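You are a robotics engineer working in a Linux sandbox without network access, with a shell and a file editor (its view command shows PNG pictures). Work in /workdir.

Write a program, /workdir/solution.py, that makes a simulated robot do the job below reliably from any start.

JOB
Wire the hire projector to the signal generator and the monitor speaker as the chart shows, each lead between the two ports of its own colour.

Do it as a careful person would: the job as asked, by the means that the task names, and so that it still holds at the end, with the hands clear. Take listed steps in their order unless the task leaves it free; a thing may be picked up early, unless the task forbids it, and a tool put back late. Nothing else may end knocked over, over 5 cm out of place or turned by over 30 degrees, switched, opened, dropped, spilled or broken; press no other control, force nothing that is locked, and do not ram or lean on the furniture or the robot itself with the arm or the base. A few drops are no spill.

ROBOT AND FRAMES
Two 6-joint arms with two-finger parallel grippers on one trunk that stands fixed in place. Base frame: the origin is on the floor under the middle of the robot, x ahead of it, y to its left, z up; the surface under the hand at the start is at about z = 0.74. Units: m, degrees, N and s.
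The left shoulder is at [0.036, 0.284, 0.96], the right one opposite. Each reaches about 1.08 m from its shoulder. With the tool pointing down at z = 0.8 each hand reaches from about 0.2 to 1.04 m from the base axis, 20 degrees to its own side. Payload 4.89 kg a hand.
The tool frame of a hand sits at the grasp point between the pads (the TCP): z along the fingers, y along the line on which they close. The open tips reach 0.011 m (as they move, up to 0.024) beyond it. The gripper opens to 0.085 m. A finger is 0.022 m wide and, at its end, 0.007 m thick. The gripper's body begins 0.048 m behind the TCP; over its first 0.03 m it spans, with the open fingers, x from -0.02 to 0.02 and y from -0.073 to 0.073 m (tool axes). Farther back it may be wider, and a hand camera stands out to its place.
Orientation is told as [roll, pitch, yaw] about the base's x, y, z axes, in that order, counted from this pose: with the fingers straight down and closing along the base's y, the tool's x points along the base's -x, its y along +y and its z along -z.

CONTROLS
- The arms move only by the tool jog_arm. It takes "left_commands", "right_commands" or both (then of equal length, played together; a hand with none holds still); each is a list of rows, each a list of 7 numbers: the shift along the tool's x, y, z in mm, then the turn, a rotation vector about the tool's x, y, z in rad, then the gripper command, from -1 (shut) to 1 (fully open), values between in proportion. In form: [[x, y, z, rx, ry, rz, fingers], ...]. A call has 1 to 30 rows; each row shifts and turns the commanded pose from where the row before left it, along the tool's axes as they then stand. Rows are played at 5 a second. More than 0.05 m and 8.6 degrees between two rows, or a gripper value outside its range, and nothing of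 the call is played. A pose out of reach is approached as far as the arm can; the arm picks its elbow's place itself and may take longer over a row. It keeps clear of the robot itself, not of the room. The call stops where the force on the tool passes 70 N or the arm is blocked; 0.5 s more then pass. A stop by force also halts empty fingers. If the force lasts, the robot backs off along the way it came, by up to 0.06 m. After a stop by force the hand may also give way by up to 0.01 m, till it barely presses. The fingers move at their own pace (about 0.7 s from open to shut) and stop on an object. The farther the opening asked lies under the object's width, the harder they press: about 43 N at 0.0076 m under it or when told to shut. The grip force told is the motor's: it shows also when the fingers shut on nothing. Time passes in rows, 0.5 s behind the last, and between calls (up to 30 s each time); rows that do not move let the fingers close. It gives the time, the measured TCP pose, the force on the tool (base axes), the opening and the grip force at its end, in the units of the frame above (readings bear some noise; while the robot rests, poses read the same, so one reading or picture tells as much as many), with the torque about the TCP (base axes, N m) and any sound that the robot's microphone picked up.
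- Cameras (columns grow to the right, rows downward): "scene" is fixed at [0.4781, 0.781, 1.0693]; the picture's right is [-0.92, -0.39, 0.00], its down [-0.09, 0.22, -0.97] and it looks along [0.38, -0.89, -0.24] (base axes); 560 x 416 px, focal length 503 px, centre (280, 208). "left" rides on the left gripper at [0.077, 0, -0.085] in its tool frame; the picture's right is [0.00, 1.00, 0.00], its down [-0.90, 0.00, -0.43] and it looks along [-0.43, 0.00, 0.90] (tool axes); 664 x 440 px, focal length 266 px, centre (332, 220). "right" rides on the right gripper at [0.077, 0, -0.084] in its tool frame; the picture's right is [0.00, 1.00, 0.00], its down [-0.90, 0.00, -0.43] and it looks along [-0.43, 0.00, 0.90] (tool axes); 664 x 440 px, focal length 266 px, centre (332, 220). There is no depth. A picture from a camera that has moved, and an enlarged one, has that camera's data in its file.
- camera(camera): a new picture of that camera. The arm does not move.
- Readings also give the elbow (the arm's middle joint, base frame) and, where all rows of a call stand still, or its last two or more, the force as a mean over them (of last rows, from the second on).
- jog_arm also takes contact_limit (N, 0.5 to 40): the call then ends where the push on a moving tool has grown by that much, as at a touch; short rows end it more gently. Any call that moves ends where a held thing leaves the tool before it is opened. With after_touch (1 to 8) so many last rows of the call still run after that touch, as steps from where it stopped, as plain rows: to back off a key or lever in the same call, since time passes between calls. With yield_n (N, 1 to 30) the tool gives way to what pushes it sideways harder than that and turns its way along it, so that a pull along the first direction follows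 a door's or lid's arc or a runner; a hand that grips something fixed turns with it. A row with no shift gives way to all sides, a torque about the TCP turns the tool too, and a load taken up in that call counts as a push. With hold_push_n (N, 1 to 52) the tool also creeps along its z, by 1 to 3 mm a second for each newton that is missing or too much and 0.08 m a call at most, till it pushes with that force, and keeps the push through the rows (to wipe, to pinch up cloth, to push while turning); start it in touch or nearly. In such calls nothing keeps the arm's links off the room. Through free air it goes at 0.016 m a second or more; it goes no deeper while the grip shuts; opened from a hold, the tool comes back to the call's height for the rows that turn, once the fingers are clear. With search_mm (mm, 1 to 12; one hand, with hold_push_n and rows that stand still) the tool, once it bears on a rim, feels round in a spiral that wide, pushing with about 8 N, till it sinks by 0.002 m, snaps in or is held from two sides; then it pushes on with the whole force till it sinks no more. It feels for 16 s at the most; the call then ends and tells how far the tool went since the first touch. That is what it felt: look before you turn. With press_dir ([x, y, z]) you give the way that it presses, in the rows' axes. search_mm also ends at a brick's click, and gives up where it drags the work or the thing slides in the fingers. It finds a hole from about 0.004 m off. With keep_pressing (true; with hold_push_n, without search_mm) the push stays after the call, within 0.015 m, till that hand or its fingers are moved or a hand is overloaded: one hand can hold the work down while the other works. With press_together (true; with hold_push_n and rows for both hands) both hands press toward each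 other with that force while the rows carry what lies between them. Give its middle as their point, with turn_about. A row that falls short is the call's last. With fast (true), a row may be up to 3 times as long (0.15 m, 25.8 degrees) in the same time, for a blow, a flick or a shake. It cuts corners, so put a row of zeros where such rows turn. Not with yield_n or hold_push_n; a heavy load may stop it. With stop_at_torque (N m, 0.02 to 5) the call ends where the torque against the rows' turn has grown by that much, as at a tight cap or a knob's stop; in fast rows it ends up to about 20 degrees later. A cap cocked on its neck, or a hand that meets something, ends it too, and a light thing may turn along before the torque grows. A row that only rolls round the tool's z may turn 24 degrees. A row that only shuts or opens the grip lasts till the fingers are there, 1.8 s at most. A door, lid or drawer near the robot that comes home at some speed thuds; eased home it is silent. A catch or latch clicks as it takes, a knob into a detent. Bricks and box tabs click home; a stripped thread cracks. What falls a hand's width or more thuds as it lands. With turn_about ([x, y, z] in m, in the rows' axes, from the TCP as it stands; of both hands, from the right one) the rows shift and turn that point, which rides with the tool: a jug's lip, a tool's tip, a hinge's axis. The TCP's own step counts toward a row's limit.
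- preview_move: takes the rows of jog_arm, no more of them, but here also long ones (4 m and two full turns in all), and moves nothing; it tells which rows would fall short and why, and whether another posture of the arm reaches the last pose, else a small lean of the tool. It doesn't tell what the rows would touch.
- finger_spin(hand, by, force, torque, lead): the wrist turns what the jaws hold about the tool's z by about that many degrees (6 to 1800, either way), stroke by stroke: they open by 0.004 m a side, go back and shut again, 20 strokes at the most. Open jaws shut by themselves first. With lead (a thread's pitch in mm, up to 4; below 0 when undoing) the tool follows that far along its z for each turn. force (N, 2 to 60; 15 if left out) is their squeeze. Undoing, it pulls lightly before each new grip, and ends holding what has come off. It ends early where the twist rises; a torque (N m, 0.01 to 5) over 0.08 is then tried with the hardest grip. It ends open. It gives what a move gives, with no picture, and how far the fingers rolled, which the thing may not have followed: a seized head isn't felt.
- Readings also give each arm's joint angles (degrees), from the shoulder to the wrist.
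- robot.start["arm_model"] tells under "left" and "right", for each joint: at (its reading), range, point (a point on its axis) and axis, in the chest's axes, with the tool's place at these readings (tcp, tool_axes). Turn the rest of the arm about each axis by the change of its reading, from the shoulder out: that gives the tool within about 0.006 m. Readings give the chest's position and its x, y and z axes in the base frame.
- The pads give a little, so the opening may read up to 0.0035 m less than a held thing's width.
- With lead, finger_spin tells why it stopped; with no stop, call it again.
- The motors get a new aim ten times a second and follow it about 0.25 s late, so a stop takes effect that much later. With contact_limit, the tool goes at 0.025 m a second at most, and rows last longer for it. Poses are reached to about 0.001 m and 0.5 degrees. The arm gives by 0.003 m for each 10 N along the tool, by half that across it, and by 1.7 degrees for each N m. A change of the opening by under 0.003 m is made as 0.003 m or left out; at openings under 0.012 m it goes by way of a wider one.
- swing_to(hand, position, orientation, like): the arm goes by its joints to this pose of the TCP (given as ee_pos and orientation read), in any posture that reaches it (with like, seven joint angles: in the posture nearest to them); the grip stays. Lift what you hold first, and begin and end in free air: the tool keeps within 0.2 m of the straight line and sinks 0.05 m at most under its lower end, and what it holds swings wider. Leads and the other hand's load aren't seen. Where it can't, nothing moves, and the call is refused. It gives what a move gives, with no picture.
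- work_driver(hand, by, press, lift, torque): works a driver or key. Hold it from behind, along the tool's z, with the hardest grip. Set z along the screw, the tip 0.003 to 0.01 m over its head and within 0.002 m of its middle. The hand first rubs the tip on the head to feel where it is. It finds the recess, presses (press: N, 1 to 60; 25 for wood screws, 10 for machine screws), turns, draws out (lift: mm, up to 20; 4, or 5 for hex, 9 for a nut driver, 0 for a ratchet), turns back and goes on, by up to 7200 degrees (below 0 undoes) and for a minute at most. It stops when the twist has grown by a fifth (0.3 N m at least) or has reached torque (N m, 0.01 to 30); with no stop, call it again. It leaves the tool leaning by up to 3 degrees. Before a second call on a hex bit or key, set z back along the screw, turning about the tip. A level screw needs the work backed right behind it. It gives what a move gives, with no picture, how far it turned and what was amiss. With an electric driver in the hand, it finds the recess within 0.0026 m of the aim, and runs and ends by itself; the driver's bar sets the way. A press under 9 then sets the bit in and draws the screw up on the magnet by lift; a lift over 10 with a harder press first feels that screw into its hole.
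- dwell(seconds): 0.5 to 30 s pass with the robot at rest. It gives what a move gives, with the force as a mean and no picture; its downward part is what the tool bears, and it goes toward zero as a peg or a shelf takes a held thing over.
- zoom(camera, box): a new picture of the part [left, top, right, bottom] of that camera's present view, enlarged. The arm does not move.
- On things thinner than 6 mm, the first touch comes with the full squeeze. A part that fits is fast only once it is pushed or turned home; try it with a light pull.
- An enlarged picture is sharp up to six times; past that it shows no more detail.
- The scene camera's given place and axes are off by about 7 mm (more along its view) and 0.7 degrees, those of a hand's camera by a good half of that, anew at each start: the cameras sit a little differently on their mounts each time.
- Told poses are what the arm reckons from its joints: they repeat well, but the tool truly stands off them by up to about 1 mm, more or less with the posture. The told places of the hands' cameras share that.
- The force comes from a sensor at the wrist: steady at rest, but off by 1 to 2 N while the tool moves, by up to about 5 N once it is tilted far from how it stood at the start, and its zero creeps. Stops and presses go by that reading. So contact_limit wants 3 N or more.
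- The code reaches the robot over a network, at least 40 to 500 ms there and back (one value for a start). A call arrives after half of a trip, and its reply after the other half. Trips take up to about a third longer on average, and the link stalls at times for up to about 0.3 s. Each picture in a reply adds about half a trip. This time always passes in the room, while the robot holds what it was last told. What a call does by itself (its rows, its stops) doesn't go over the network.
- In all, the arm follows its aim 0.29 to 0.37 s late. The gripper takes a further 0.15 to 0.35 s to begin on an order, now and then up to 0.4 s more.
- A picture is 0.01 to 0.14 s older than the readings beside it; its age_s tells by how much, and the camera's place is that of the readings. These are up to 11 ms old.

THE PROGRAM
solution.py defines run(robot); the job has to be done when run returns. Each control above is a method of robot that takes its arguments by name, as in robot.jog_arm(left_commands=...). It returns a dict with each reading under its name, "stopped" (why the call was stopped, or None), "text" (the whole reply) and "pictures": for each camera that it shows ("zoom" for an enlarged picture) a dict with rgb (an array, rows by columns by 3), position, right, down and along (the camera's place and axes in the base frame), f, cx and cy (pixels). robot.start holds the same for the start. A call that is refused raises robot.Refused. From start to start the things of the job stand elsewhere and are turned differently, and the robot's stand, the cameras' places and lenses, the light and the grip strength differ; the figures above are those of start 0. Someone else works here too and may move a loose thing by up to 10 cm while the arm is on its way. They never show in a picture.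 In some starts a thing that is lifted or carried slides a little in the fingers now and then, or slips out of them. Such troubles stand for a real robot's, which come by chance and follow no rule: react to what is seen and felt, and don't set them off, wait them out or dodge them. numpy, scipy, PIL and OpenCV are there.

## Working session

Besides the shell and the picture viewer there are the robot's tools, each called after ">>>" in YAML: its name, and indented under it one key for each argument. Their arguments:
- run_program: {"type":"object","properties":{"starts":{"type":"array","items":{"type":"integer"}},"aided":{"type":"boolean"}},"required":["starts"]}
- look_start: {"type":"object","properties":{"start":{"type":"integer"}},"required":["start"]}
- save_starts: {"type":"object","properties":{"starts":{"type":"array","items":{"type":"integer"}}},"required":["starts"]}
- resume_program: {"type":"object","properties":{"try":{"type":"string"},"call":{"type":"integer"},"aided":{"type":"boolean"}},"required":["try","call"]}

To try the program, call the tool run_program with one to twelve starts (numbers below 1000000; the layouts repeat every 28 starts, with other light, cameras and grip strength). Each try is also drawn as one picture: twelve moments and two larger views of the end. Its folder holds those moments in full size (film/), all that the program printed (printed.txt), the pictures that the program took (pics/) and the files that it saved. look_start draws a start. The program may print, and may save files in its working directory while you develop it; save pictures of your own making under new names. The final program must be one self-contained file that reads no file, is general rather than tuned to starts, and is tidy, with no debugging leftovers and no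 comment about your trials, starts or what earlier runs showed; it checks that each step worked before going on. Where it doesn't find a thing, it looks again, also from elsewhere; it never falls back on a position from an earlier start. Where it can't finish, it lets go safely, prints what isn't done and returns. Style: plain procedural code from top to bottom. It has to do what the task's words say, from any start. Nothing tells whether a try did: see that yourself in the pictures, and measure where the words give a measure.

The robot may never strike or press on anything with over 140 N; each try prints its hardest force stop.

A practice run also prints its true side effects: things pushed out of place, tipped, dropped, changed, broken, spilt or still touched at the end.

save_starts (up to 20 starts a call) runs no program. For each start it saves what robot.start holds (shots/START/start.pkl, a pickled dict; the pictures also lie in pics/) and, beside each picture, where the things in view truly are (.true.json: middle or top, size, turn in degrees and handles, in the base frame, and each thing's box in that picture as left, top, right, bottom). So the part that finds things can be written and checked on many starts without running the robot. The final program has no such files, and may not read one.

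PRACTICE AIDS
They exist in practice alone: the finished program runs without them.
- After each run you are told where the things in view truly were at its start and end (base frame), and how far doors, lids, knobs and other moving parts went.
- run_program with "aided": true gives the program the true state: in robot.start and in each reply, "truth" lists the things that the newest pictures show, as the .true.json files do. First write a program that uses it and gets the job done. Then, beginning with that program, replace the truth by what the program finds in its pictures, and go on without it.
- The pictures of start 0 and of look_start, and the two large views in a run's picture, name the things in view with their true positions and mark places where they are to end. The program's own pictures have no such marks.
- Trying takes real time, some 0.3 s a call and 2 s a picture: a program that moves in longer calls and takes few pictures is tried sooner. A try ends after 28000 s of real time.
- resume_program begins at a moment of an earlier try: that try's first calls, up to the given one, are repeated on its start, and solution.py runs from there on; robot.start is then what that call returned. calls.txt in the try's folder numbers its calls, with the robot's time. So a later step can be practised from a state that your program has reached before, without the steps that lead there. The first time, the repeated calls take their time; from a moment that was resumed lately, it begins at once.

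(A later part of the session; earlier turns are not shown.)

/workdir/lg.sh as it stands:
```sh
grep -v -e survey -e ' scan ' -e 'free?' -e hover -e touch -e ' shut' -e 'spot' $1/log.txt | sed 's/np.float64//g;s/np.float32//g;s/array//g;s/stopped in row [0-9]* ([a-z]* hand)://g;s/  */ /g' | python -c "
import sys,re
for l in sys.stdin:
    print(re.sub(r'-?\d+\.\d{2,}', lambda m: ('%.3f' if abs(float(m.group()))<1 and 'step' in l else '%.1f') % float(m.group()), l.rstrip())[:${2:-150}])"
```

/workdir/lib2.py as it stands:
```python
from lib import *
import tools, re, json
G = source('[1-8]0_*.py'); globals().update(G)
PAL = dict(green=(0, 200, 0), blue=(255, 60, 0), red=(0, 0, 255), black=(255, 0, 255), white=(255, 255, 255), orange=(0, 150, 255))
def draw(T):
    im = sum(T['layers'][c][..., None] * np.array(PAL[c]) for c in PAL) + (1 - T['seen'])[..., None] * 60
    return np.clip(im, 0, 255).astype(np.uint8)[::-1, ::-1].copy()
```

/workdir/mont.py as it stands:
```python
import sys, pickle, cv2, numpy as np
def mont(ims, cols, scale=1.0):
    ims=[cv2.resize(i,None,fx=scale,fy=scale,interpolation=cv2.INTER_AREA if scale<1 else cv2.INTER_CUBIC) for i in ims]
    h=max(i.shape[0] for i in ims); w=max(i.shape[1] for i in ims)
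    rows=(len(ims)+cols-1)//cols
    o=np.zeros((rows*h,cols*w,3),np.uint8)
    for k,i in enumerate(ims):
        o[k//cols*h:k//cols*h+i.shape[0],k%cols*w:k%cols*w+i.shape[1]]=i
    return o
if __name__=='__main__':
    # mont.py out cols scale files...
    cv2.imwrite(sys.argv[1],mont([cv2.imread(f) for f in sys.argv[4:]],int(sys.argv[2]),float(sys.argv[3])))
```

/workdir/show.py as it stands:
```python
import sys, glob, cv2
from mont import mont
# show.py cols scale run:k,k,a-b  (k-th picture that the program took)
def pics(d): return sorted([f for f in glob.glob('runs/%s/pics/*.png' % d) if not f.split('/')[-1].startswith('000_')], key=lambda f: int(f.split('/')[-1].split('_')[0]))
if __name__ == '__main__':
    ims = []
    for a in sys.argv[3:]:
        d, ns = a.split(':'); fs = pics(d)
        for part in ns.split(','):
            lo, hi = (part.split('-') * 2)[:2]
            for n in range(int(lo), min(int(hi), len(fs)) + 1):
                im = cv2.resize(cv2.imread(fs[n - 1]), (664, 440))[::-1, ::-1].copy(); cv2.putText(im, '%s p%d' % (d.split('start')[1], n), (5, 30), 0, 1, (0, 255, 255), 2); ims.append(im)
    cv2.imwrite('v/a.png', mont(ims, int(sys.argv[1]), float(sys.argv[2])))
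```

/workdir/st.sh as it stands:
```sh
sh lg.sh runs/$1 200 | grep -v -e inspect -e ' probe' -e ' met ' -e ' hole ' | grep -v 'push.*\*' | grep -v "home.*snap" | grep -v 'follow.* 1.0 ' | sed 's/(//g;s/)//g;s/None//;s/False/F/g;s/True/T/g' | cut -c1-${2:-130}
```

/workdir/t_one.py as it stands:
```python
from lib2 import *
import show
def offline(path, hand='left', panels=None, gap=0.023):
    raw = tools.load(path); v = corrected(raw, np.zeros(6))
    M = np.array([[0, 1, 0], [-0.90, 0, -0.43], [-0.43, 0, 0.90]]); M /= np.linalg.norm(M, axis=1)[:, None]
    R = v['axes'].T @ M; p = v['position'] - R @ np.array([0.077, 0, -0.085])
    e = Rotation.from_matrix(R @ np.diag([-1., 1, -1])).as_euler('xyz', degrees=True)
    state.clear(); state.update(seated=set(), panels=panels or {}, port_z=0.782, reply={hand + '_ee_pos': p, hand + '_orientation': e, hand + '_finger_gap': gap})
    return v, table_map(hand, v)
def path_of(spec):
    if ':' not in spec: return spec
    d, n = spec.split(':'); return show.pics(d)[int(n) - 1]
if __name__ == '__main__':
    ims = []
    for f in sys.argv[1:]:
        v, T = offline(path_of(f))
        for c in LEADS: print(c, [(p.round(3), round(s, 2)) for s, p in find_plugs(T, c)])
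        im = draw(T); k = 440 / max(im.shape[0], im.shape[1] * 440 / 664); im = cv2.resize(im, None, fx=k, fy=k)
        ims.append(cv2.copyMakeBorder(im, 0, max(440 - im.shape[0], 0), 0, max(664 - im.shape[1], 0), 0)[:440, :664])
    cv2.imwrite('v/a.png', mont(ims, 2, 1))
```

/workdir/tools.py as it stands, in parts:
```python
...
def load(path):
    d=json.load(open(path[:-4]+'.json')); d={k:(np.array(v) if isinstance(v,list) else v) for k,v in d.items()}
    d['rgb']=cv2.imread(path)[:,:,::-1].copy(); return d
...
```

View /workdir/runs/018_start47/film.png

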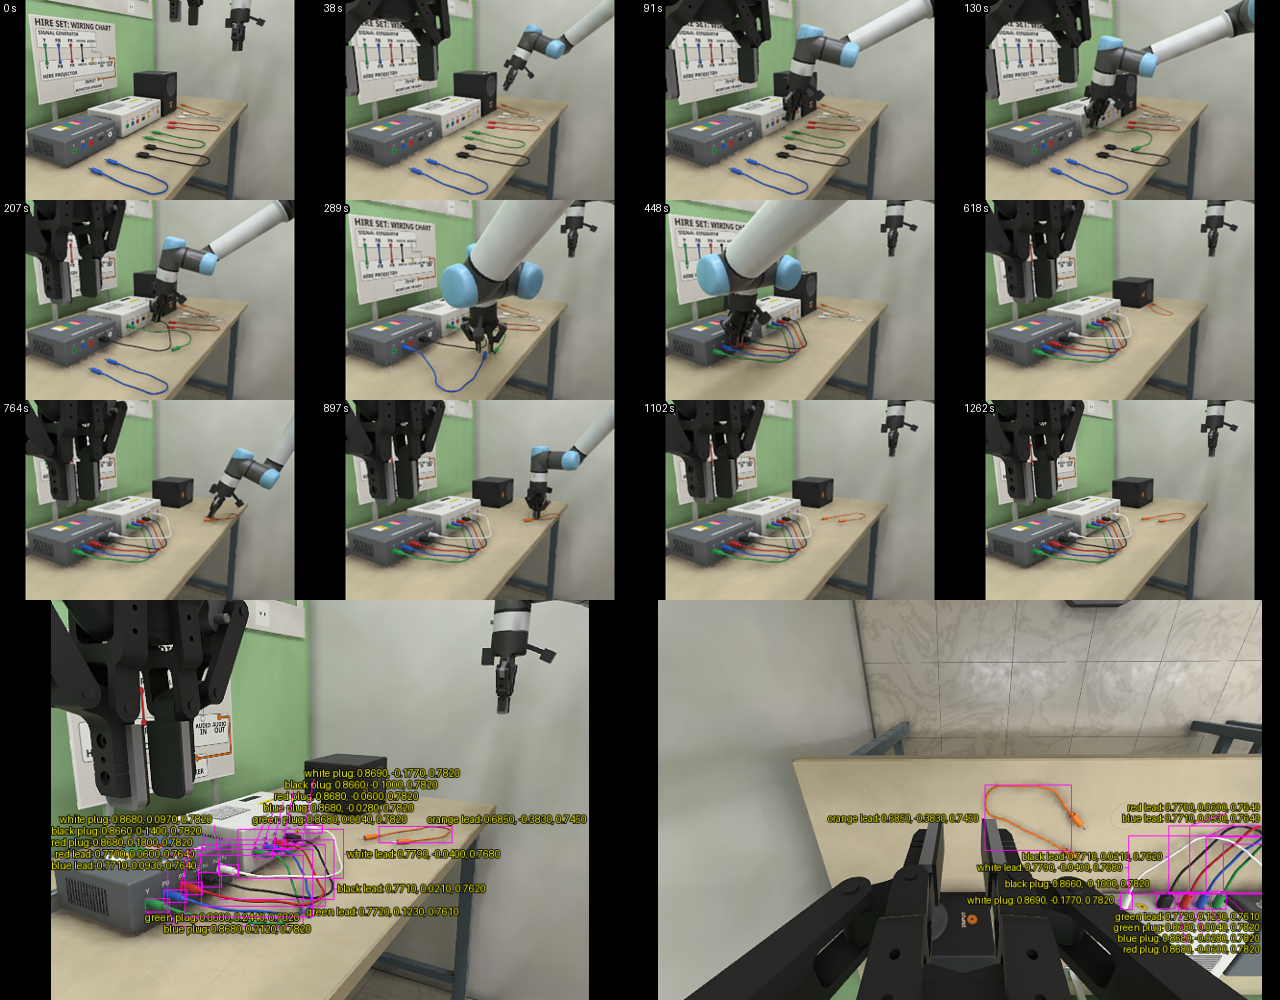

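```bash
cd /workdir; sh st.sh 018_start47 | grep -B4 -m1 'step orange'; echo == 42; sh st.sh 018_start42 | grep -v follow | grep -a -e blue -e STOP -e HEARD -e TROUBLE; echo == 53;  sh st.sh 018_start53 | grep -v follow | grep -a -e blue -e black -e STOP -e HEARD -e TROUBLE; python show.py 3 0.8 018_start47:19,74,75 018_start32:88,87,118
```

```text
[513 p71] push 0.0:0,-0,0 1.2:5,1,1 2.0:8,1,1 4.4:6,-1,1 5.2:10,0,-0 6.2:15,-1,0 6.5:17,-1,2 7.6:20,-1,3 8.9:23,-0,3 10.6:25,-2,5 
[518 p71] home white projector right set [1.6 0.4 1.6 ] [ -0.3 -14.9 0.2]
[525 p71] behind [-27.6 0.0 -2.5 ] 7.6
[541 p72] step white  [ 0.668 , -0.124, 1.5], 'generator', T 'right', 0.012, 0.008, F
[579 p75] step orange  [ 0.908, -0.451, -0.381], 'projector', F None
== 42
[157 p38] STOP the held thing left the tool; the commanded pose is now the measured one
[237 p39] step blue  [0.800, 0.293, 0.067], 'generator', T 'left', 0.012, 0.008, F
[269 p41] home blue generator left set [1.1 0.0 4.8 ] [ 0. -15.2 -0.1]
[373 p49] step blue  [0.850, 0.214, 0.566], 'projector', T None
[410 p53] step blue  [0.849, 0.214, 0.550], 'projector', T None
[445 p58] step blue  [0.849 , 0.214, 0.553], 'projector', T None
[489 p62] step blue  [0.849, 0.214, 0.555], 'projector', T None
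[525 p66] step blue  [0.849, 0.214, 0.572], 'projector', T None
[561 p71] step blue  [0.849, 0.214, 0.553], 'projector', T None
[628 p75] step blue  [0.850, 0.214 , 0.545], 'projector', T None
[666 p79] step blue  [0.849, 0.214, 0.542], 'projector', T None
[714 p90] step orange blue [ 0.749, -0.004, 0.776], 'projector', T 'right', 0.004, 0.055, F
[746 p93] step blue  [0.849, 0.214, 0.548], 'projector', T None
[788 p97] step blue  [0.849, 0.213, 0.544], 'projector', T None
[833 p101] step blue  [0.849, 0.213, 0.544], 'projector', T None
[868 p112] step blue  [0.850, 0.214 , 0.552], 'projector', T None
[901 p123] step blue  [0.850, 0.214, 0.552 ], 'projector', T None
== 53
[67 p21] step green black [0.782, 0.133 , 0.218], 'generator', F 'left', 0.012, 0.008, F
[91 p25] step green black [0.795, 0.073, 0.220], 'projector', T 'left', 0.012, 0.008, F
[148 p28] step black  [ 0.809, 0.226, -0.367], 'generator', T 'left', 0.021, 0.008, F
[182 p31] step black  [ 0.769, 0.194, -1.4], 'projector', T 'left', 0.021, 0.008, F
[242 p34] step blue  [ 0.814, 0.362, -0.126], 'projector', F 'left', 0.012, 0.008, F
[267 p38] step blue  [0.745, 0.391, 0.302], 'generator', T 'left', 0.012, 0.008, F
[298 p41] step blue  [ 0.723, 0.277, -1.9], 'projector', T 'left', 0.012, 0.008, T
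[328 p45] step blue  [ 0.672 , 0.257, -2.9], 'projector', T 'left', 0.012, 0.008, T
[355 p49] step blue  [0.646, 0.301, 2.9], 'projector', T 'left', 0.012, 0.008, T
[380 p53] step blue  [ 0.673, 0.250, -2.3], 'projector', T 'left', 0.012, 0.008, T
[408 p57] step blue  [ 0.645, 0.290, -3.2], 'projector', T 'left', 0.012, 0.008, T
[434 p61] step blue  [ 0.672, 0.249 , -2.3], 'projector', T 'left', 0.012, 0.008, T
[462 p65] step blue  [ 0.645, 0.290, -3.1], 'projector', T 'left', 0.012, 0.008, T
[488 p69] step blue  [ 0.670, 0.249, -2.2], 'projector', T 'left', 0.012, 0.008, T
[516 p73] step blue  [ 0.647, 0.290, -3.1], 'projector', T 'left', 0.012, 0.008, T
[541 p77] step blue  [ 0.672, 0.247, -3.0], 'projector', T 'left', 0.012, 0.008, T
```

View /workdir/v/a.png

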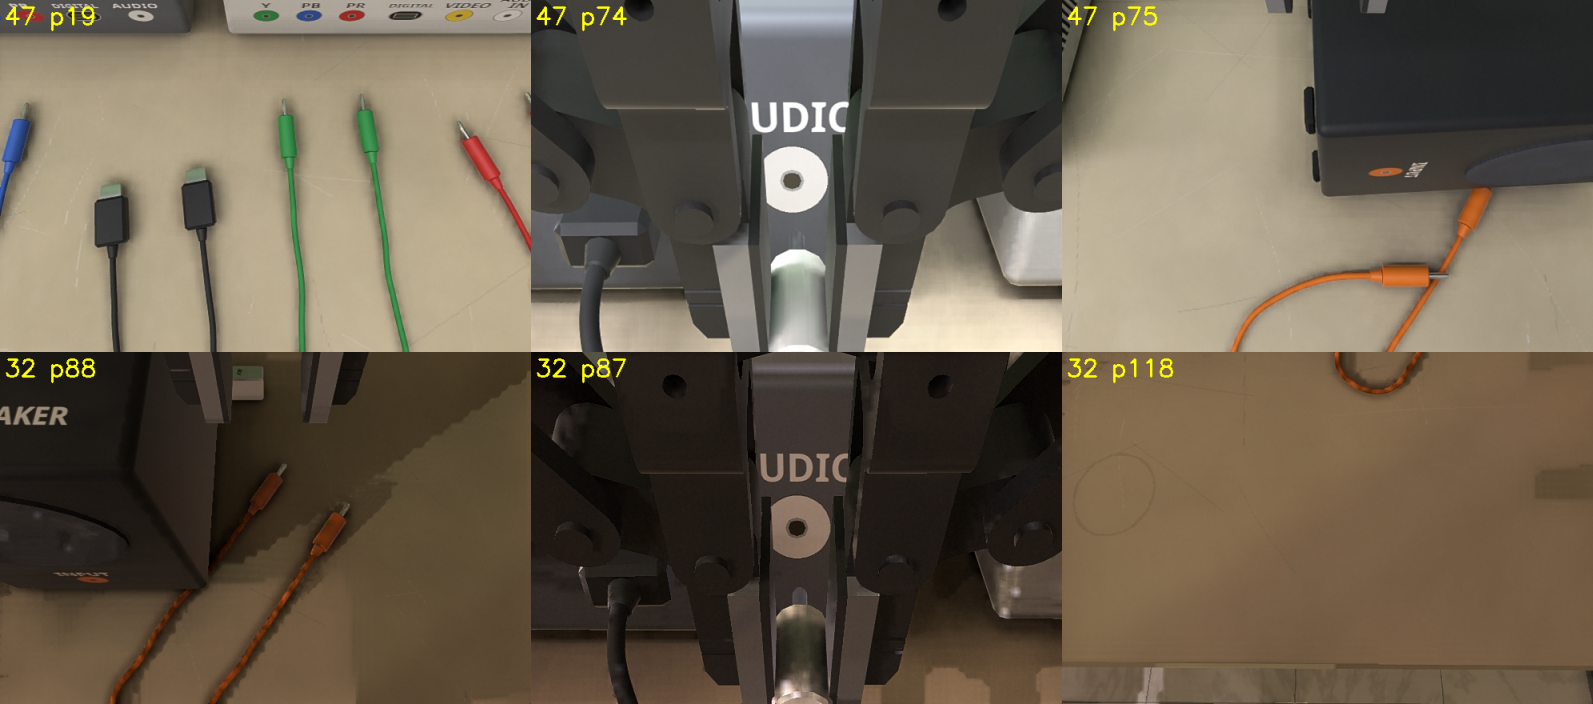

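```bash
cd /workdir; sh lg.sh runs/018_start42 220| sed -n '/p36\]/,/p44\]/p' | cut -c1-220 | head -40; python show.py 3 0.8 018_start42:39,42,49 018_start53:34,38,41,45,49,53
```

```text
[125 p36] step green black (([0.788, 0.007, 0.280]), 'projector', True) ('left', 0.012, 0.008, False)
[137 p38] hole [2.0 2.3 0. ] aim 0
[141 p38] met [-12.8 -0.4 0. ] [ 0.4 -0.1 0. ]
[142 p38] probe True [-0.2 0.7 0.5]
[155 p38] push 0.0:0,0,1 1.8:2,-0,0 3.1:6,0,0 4.7:5,-1,1 6.4:7,1,1 6.7:14,2,2 7.0:15,1,1 8.2:20,2,3 8.9:23,1,4 11.4:21,1,6 12.6:23,2,7 18.3:13,-0,15 18.4:20,0,15 18.4:26,2,16 [-25.5 2.2 15.7]
[157 p38] STOP the held thing left the tool; the commanded pose is now the measured one
[159 p38] probe True [-0.5 1.2 0.4]
[160 p38] home green projector left set() [5.1 0.7 8.7 ] [ -0.3 -15. -0.2]
[166 p38] behind [-30.9 -0.0 -2. ] 8.2
[184 p38] push 0.0:1,-0,0 0.3:6,-0,0 0.6:9,-1,0 1.0:15,-1,2 1.7:18,0,2 2.0:25,-0,2 2.2:29,1,3 2.4:36,2,6 2.5:41,1,6 2.7:45,2,7 2.9:49,1,6 [-49.2 0.7 5.9]
[193 p38] pull False [-3.2 0.0 0. ] [-16.3 1.4 -0.6 ] [ 0.4 -0.6 -0.3]
[197 p38] met [-8.6 -1.3 0.5 ] [ 0. -0.7 0. ]
[199 p38] probe True [-1.1 0.3 0. ]
[209 p38] push 0.0:4,1,2 0.8:7,1,2 3.4:5,0,2 4.4:8,-0,2 5.2:12,1,2 6.0:16,1,3 6.3:20,2,4 7.1:24,1,4 9.8:21,-1,5 12.1:22,0,8 12.7:25,1,10 [-25.4 1.1 9.5]
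[213 p38] probe True [0. 0.1 0.2]
[214 p38] home green projector left set() [ 2.8 -0.8 4. ] [ -0.2 -14.8 0.2]
[221 p38] behind [-29.3 -0.1 -2.7 ] 7.1
[230 p38] push 0.0:1,-0,0 0.3:6,-0,1 0.8:11,1,1 0.9:16,-0,2 1.2:22,0,3 1.4:27,2,4 1.6:32,0,5 5.9:26,-0,6* [-33.4 0.6 6.9]
[237 p39] step blue None (([0.800, 0.293, 0.067]), 'generator', True) ('left', 0.012, 0.008, False)
[248 p41] hole [1.6 0.0 0. ] aim -0.0
[252 p41] met [-12.6 -0.6 -0.4 ] [ 0.1 -0.1 0.4]
[253 p41] probe True [-0.6 1.1 0.2]
[265 p41] push 0.0:-0,0,-0 1.8:2,-1,0 2.9:4,-0,0 5.0:4,-0,1 6.2:5,1,1 7.1:11,0,2 7.6:15,-1,3 8.6:19,-0,4 9.5:23,1,6 12.4:21,1,8 13.7:23,1,10 14.5:25,1,11 [-25.2 0.8 11.3]
[268 p41] probe True [-0.1 1. 0.8]
[269 p41] home blue generator left set() [1.1 0.0 4.8 ] [ 0. -15.2 -0.1]
[277 p41] behind [-30.1 -0.1 -4.7 ] 9.2
[282 p41] push 0.0:1,-1,-0 0.3:6,-1,1 1.0:11,-0,0 1.5:14,-1,0 4.5:12,0,0* [-15.1 0.5 0.3]
[289 p42] step black None (([ 0.779, 0.189 , -0.305 ]), 'generator', True) ('left', 0.021, 0.008, False)
[300 p44] hole [-0.3 0.1 0. ] aim -0.0
```

View /workdir/v/a.png

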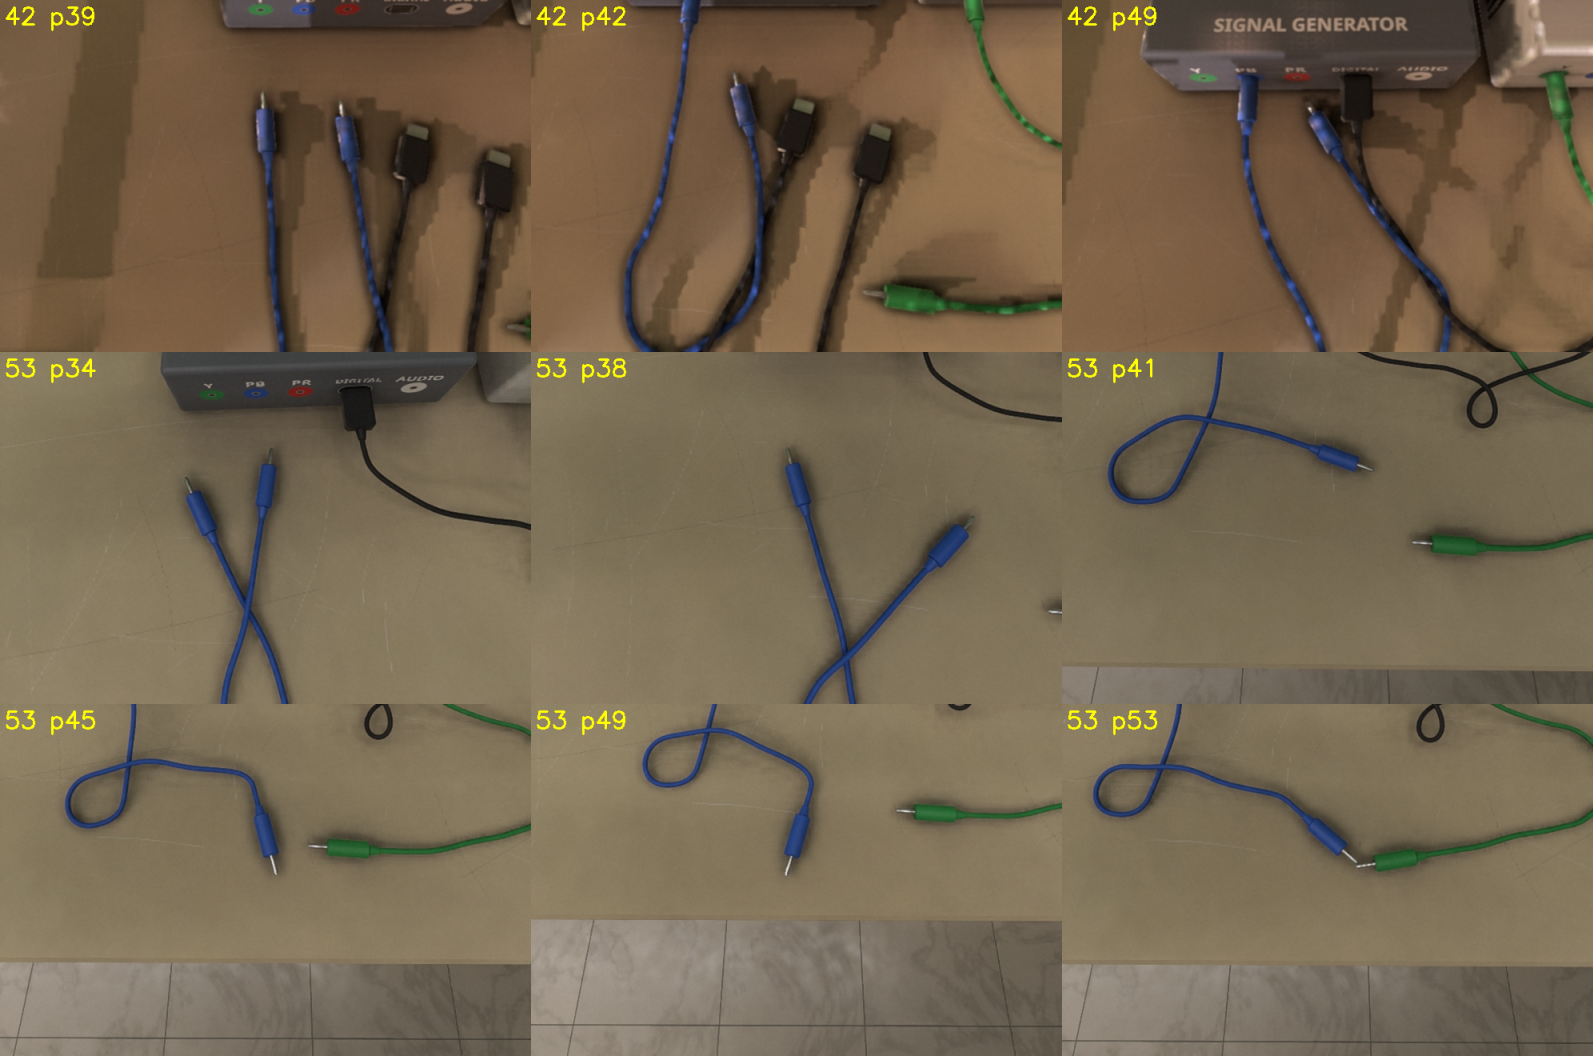

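```bash
cd /workdir; python - <<'E'
import pickle,glob
s=pickle.load(open(sorted(glob.glob('shots/*/start.pkl'))[0],'rb'))
m=s['arm_model']['left']; print({k:(v if k in('range','at') else '') for k,v in m.items()})
E
grep -a -e 'step' -e 'free' -e ' scan' runs/018_start42/log.txt | head -12 | sed 's/array//g;s/  */ /g' | cut -c1-200; for s in 31 39 40; do echo == $s; sh st.sh 018_start$s 150 | grep -v follow | grep -a -B2 -A1 -e STOP -e HEARD -e TROUBLE -e pull -e search; done; echo 47;  sh st.sh 018_start47 | grep 'step white'
```

```text
{'at': [9.8, 12.95, 0.0, 85.81, 98.77, 90.03, 9.83], 'range': [[-170.0, 170.0], [-95.0, 112.0], [0.0, 0.0], [2.0, 164.0], [-66.0, 273.0], [-170.0, 170.0], [-175.0, 175.0]], 'point': '', 'axis': '', 'slides': '', 'tcp': '', 'tool_axes': ''}
[98 p31] scan 14 {'black': [[0.852, 0.76, 0.134, -0.358], [0.844, 0.778, 0.189, -0.306]], 'blue': [[0.83, 0.793, 0.234, 0.102], [0.82, 0.798, 0.293, 0.055], [0.473, 0.667, 0.221, -0.061]], 'green': [[
[102 p32] free? green [ 0.8315 0.0607 -0.4294] 0 0
[102 p32] step green black (([ 0.8315, 0.0607, -0.4294]), 'generator', False) ('left', 0.012, 0.007997038133351213, False)
[125 p36] free? green [0.7884 0.0075 0.2796] 0 0
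[125 p36] step green black (([0.7884, 0.0075, 0.2796]), 'projector', True) ('left', 0.012, 0.007997038133351213, False)
[237 p39] free? blue [0.7997 0.2928 0.0667] 0.1732 0.178
[237 p39] step blue None (([0.7997, 0.2928, 0.0667]), 'generator', True) ('left', 0.012, 0.007997038133351213, False)
[289 p42] free? black [ 0.7788 0.189 -0.305 ] 10.52 0
[289 p42] step black None (([ 0.7788, 0.189 , -0.305 ]), 'generator', True) ('left', 0.021, 0.007997038133351213, False)
[340 p45] free? black [ 0.7605 0.1346 -0.346 ] 0 0
[340 p45] step black None (([ 0.7605, 0.1346, -0.346 ]), 'projector', True) ('left', 0.021, 0.007997038133351213, False)
[373 p49] free? blue [0.8497 0.2138 0.5656] 245.9 0
== 31
[108 p25] step green black [ 0.783, -0.047, 0.205], 'projector', T 'right', 0.012, 0.008, F
[152 p28] step black  [0.737, 0.120, 0.467], 'generator', T 'left', 0.021, 0.008, F
[184 p30] search [ 2.9 -0.6 -0.3] [-0.2 0.7 -0.3] [ -0.3 -13.9 0.8] set
[214 p32] step black  [0.823, 0.164, 0.773], 'projector', T None
[217 p33] step green blue [0.765 , 0.096, 0.539], 'generator', F 'left', 0.004, 0.040, F
[241 p34] HEARD jog_arm ['heard: thud']
[251 p38] step black  [0.742, 0.102, 1.7 ], 'projector', T 'left', 0.004, 0.095, T
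[274 p39] HEARD jog_arm ['heard: pop']
[283 p40] TROUBLE a plug was heard to pop out
[330 p52] step black  [0.811, 0.137, 0.127], 'projector', T 'left', 0.021, 0.008, F
[362 p54] search [ 3.3 -0.4 -0.2] [-0.7 1.7 -0.5] [ 0.6 -14.5 0.3] set
[384 p56] step black  [0.685, 0.016, 0.792], 'generator', T 'left', 0.021, 0.008, F
--
[459 p62] step blue  [0.803, 0.169, 0.128], 'projector', T 'left', 0.012, 0.008, F
[499 p65] step green  [0.683, 0.142, 1.0], 'generator', T 'left', 0.012, 0.008, F
[528 p67] search [ 5.2 -1.0 -1.9] [-0.4 -0.1 -0.1] [ -0.7 -13.6 0.1] set
[540 p67] push 0.0:-0,-1,0 -0.0:4,0,1 1.1:11,0,2 1.1:15,0,4 1.3:21,-0,5 2.7:24,2,6 2.9:29,1,6 [-29.2 0.8 5.8]
--
[604 p72] step red  [ 0.821, -0.196, -0.000], 'projector', T 'right', 0.012, 0.008, F
[647 p75] step red  [0.673, 0.013, 1.3], 'generator', T 'left', 0.012, 0.008, F
[659 p76] STOP the held thing left the tool; the commanded pose is now the measured one
[662 p76] TROUBLE carrying the red lead ended early: the held thing left the tool; the commanded pose is now the measured one
[699 p85] step red  [0.736, 0.089, 1.2], 'generator', T 'left', 0.004, 0.070, F
== 39
[422 p59] step red  [ 0.812, -0.149 , 0.086], 'projector', T 'right', 0.012, 0.008, F
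[466 p62] step red  [0.667 , 0.057, 1.4], 'generator', T 'left', 0.012, 0.008, F
[478 p63] STOP the held thing left the tool; the commanded pose is now the measured one
[478 p63] HEARD jog_arm ['heard: thud']
[480 p63] TROUBLE carrying the red lead ended early: the held thing left the tool; the commanded pose is now the measured one
[515 p72] step red  [0.691, 0.095, 1.5], 'generator', T 'left', 0.012, 0.008, F
--
[710 p87] behind [-28.1 -0.4 -4.5 ] 8.4
[729 p87] push 0.0:-0,1,-0 0.0:4,0,0 0.4:10,-0,2 0.8:15,-1,3 1.0:18,-1,2 1.6:25,-0,2 1.8:33,-2,4 1.9:37,-2,5 2.1:40,-2,5 2.3:45,-2,6 2.5:51,-1,7 [-51.
[739 p87] pull F [-1.5 -0.0 0. ] [-16.2 0.5 0.5 ] [ 0.8 0.6 -1.3]
[756 p87] push 0.0:0,1,0 1.1:4,-1,1 2.2:8,-2,1 4.4:6,-2,2 5.7:9,-0,2 6.3:13,-0,2 7.1:16,-1,2 8.0:20,-0,2 8.7:23,-2,2 10.0:26,-2,5 [-25.5 -2.2 4.7]
== 40
[147 p27] step green black [ 0.805, -0.030, 0.352], 'projector', F 'right', 0.012, 0.008, F
[176 p31] step black  [ 0.779 , 0.137, -0.051], 'generator', T 'left', 0.021, 0.008, F
[204 p33] search [ 3.0 -2.4 -0.0] [ 0.5 -1.9 -1.1] [ -1.4 -13.7 1.3] set
[220 p34] step black  [ 0.777, 0.077, -0.057], 'projector', T 'left', 0.021, 0.008, F
--
[490 p61] step white  [ 0.710, -0.114, -1.3 ], 'projector', T 'right', 0.012, 0.008, F
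[527 p64] step white  [ 0.768, -0.058, -1.6], 'generator', T 'left', 0.004, 0.160, F
[542 p65] HEARD jog_arm ['heard: pop']
[552 p66] TROUBLE a plug was heard to pop out
[596 p79] step white  [ 0.719, -0.079, 0.249], 'projector', T 'right', 0.012, 0.008, F
47
[460 p65] step white  [ 0.800, -0.297 , 0.542 ], 'generator', F 'right', 0.012, 0.008, F
[484 p69] step white  [ 0.805, -0.336, -0.145], 'projector', T 'right', 0.012, 0.008, F
[541 p72] step white  [ 0.668 , -0.124, 1.5], 'generator', T 'right', 0.012, 0.008, F
```

```bash
cd /workdir; python t_one.py 018_start42:35 018_start42:36 | grep black; python show.py 3 0.8 018_start39:62,63,72 018_start31:75,76,85 018_start40:61,64 018_start42:36
```

```text
black [(array([ 0.758,  0.141, -0.332]), np.float64(0.8))]
black [(array([ 0.756,  0.142, -0.334]), np.float64(0.77))]
```

View /workdir/v/a.png

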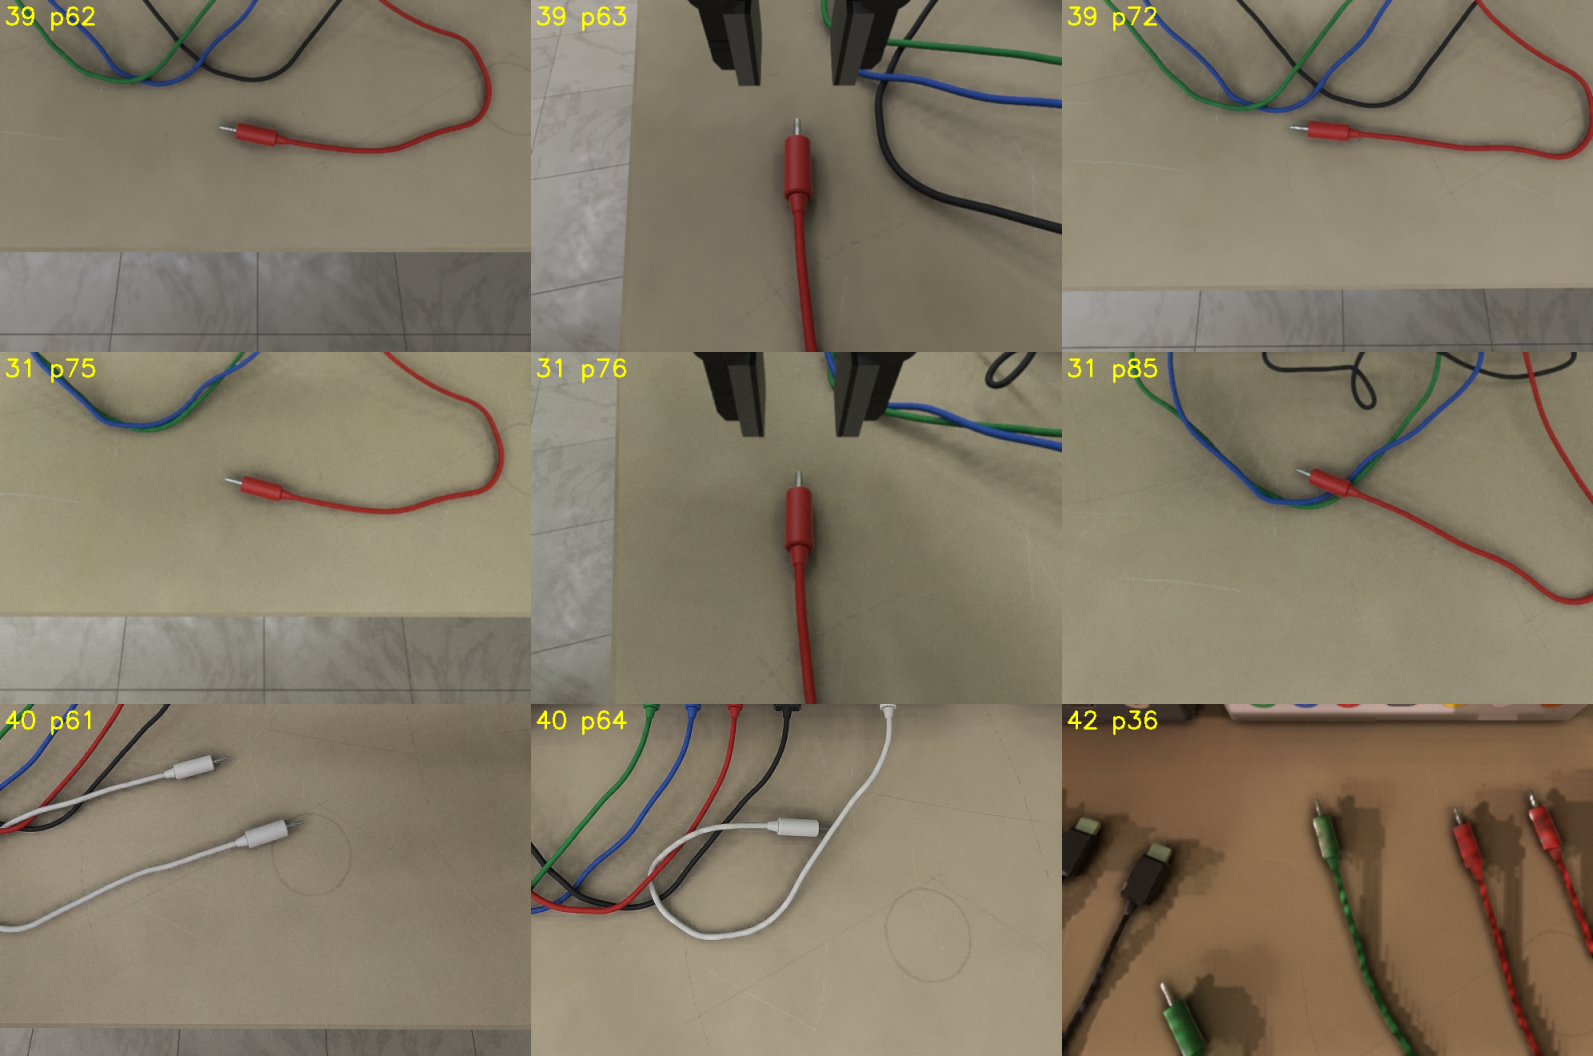

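```bash
cd /workdir; python t_one.py 018_start42:32 018_start42:33 018_start42:35 018_start42:36 | grep black
```

```text
black [(array([ 0.757,  0.14 , -0.335]), np.float64(0.83)), (array([ 0.774,  0.196, -0.285]), np.float64(0.83))]
black [(array([ 0.759,  0.141, -0.328]), np.float64(0.84))]
black [(array([ 0.758,  0.141, -0.332]), np.float64(0.8))]
black [(array([ 0.756,  0.142, -0.334]), np.float64(0.77))]
```

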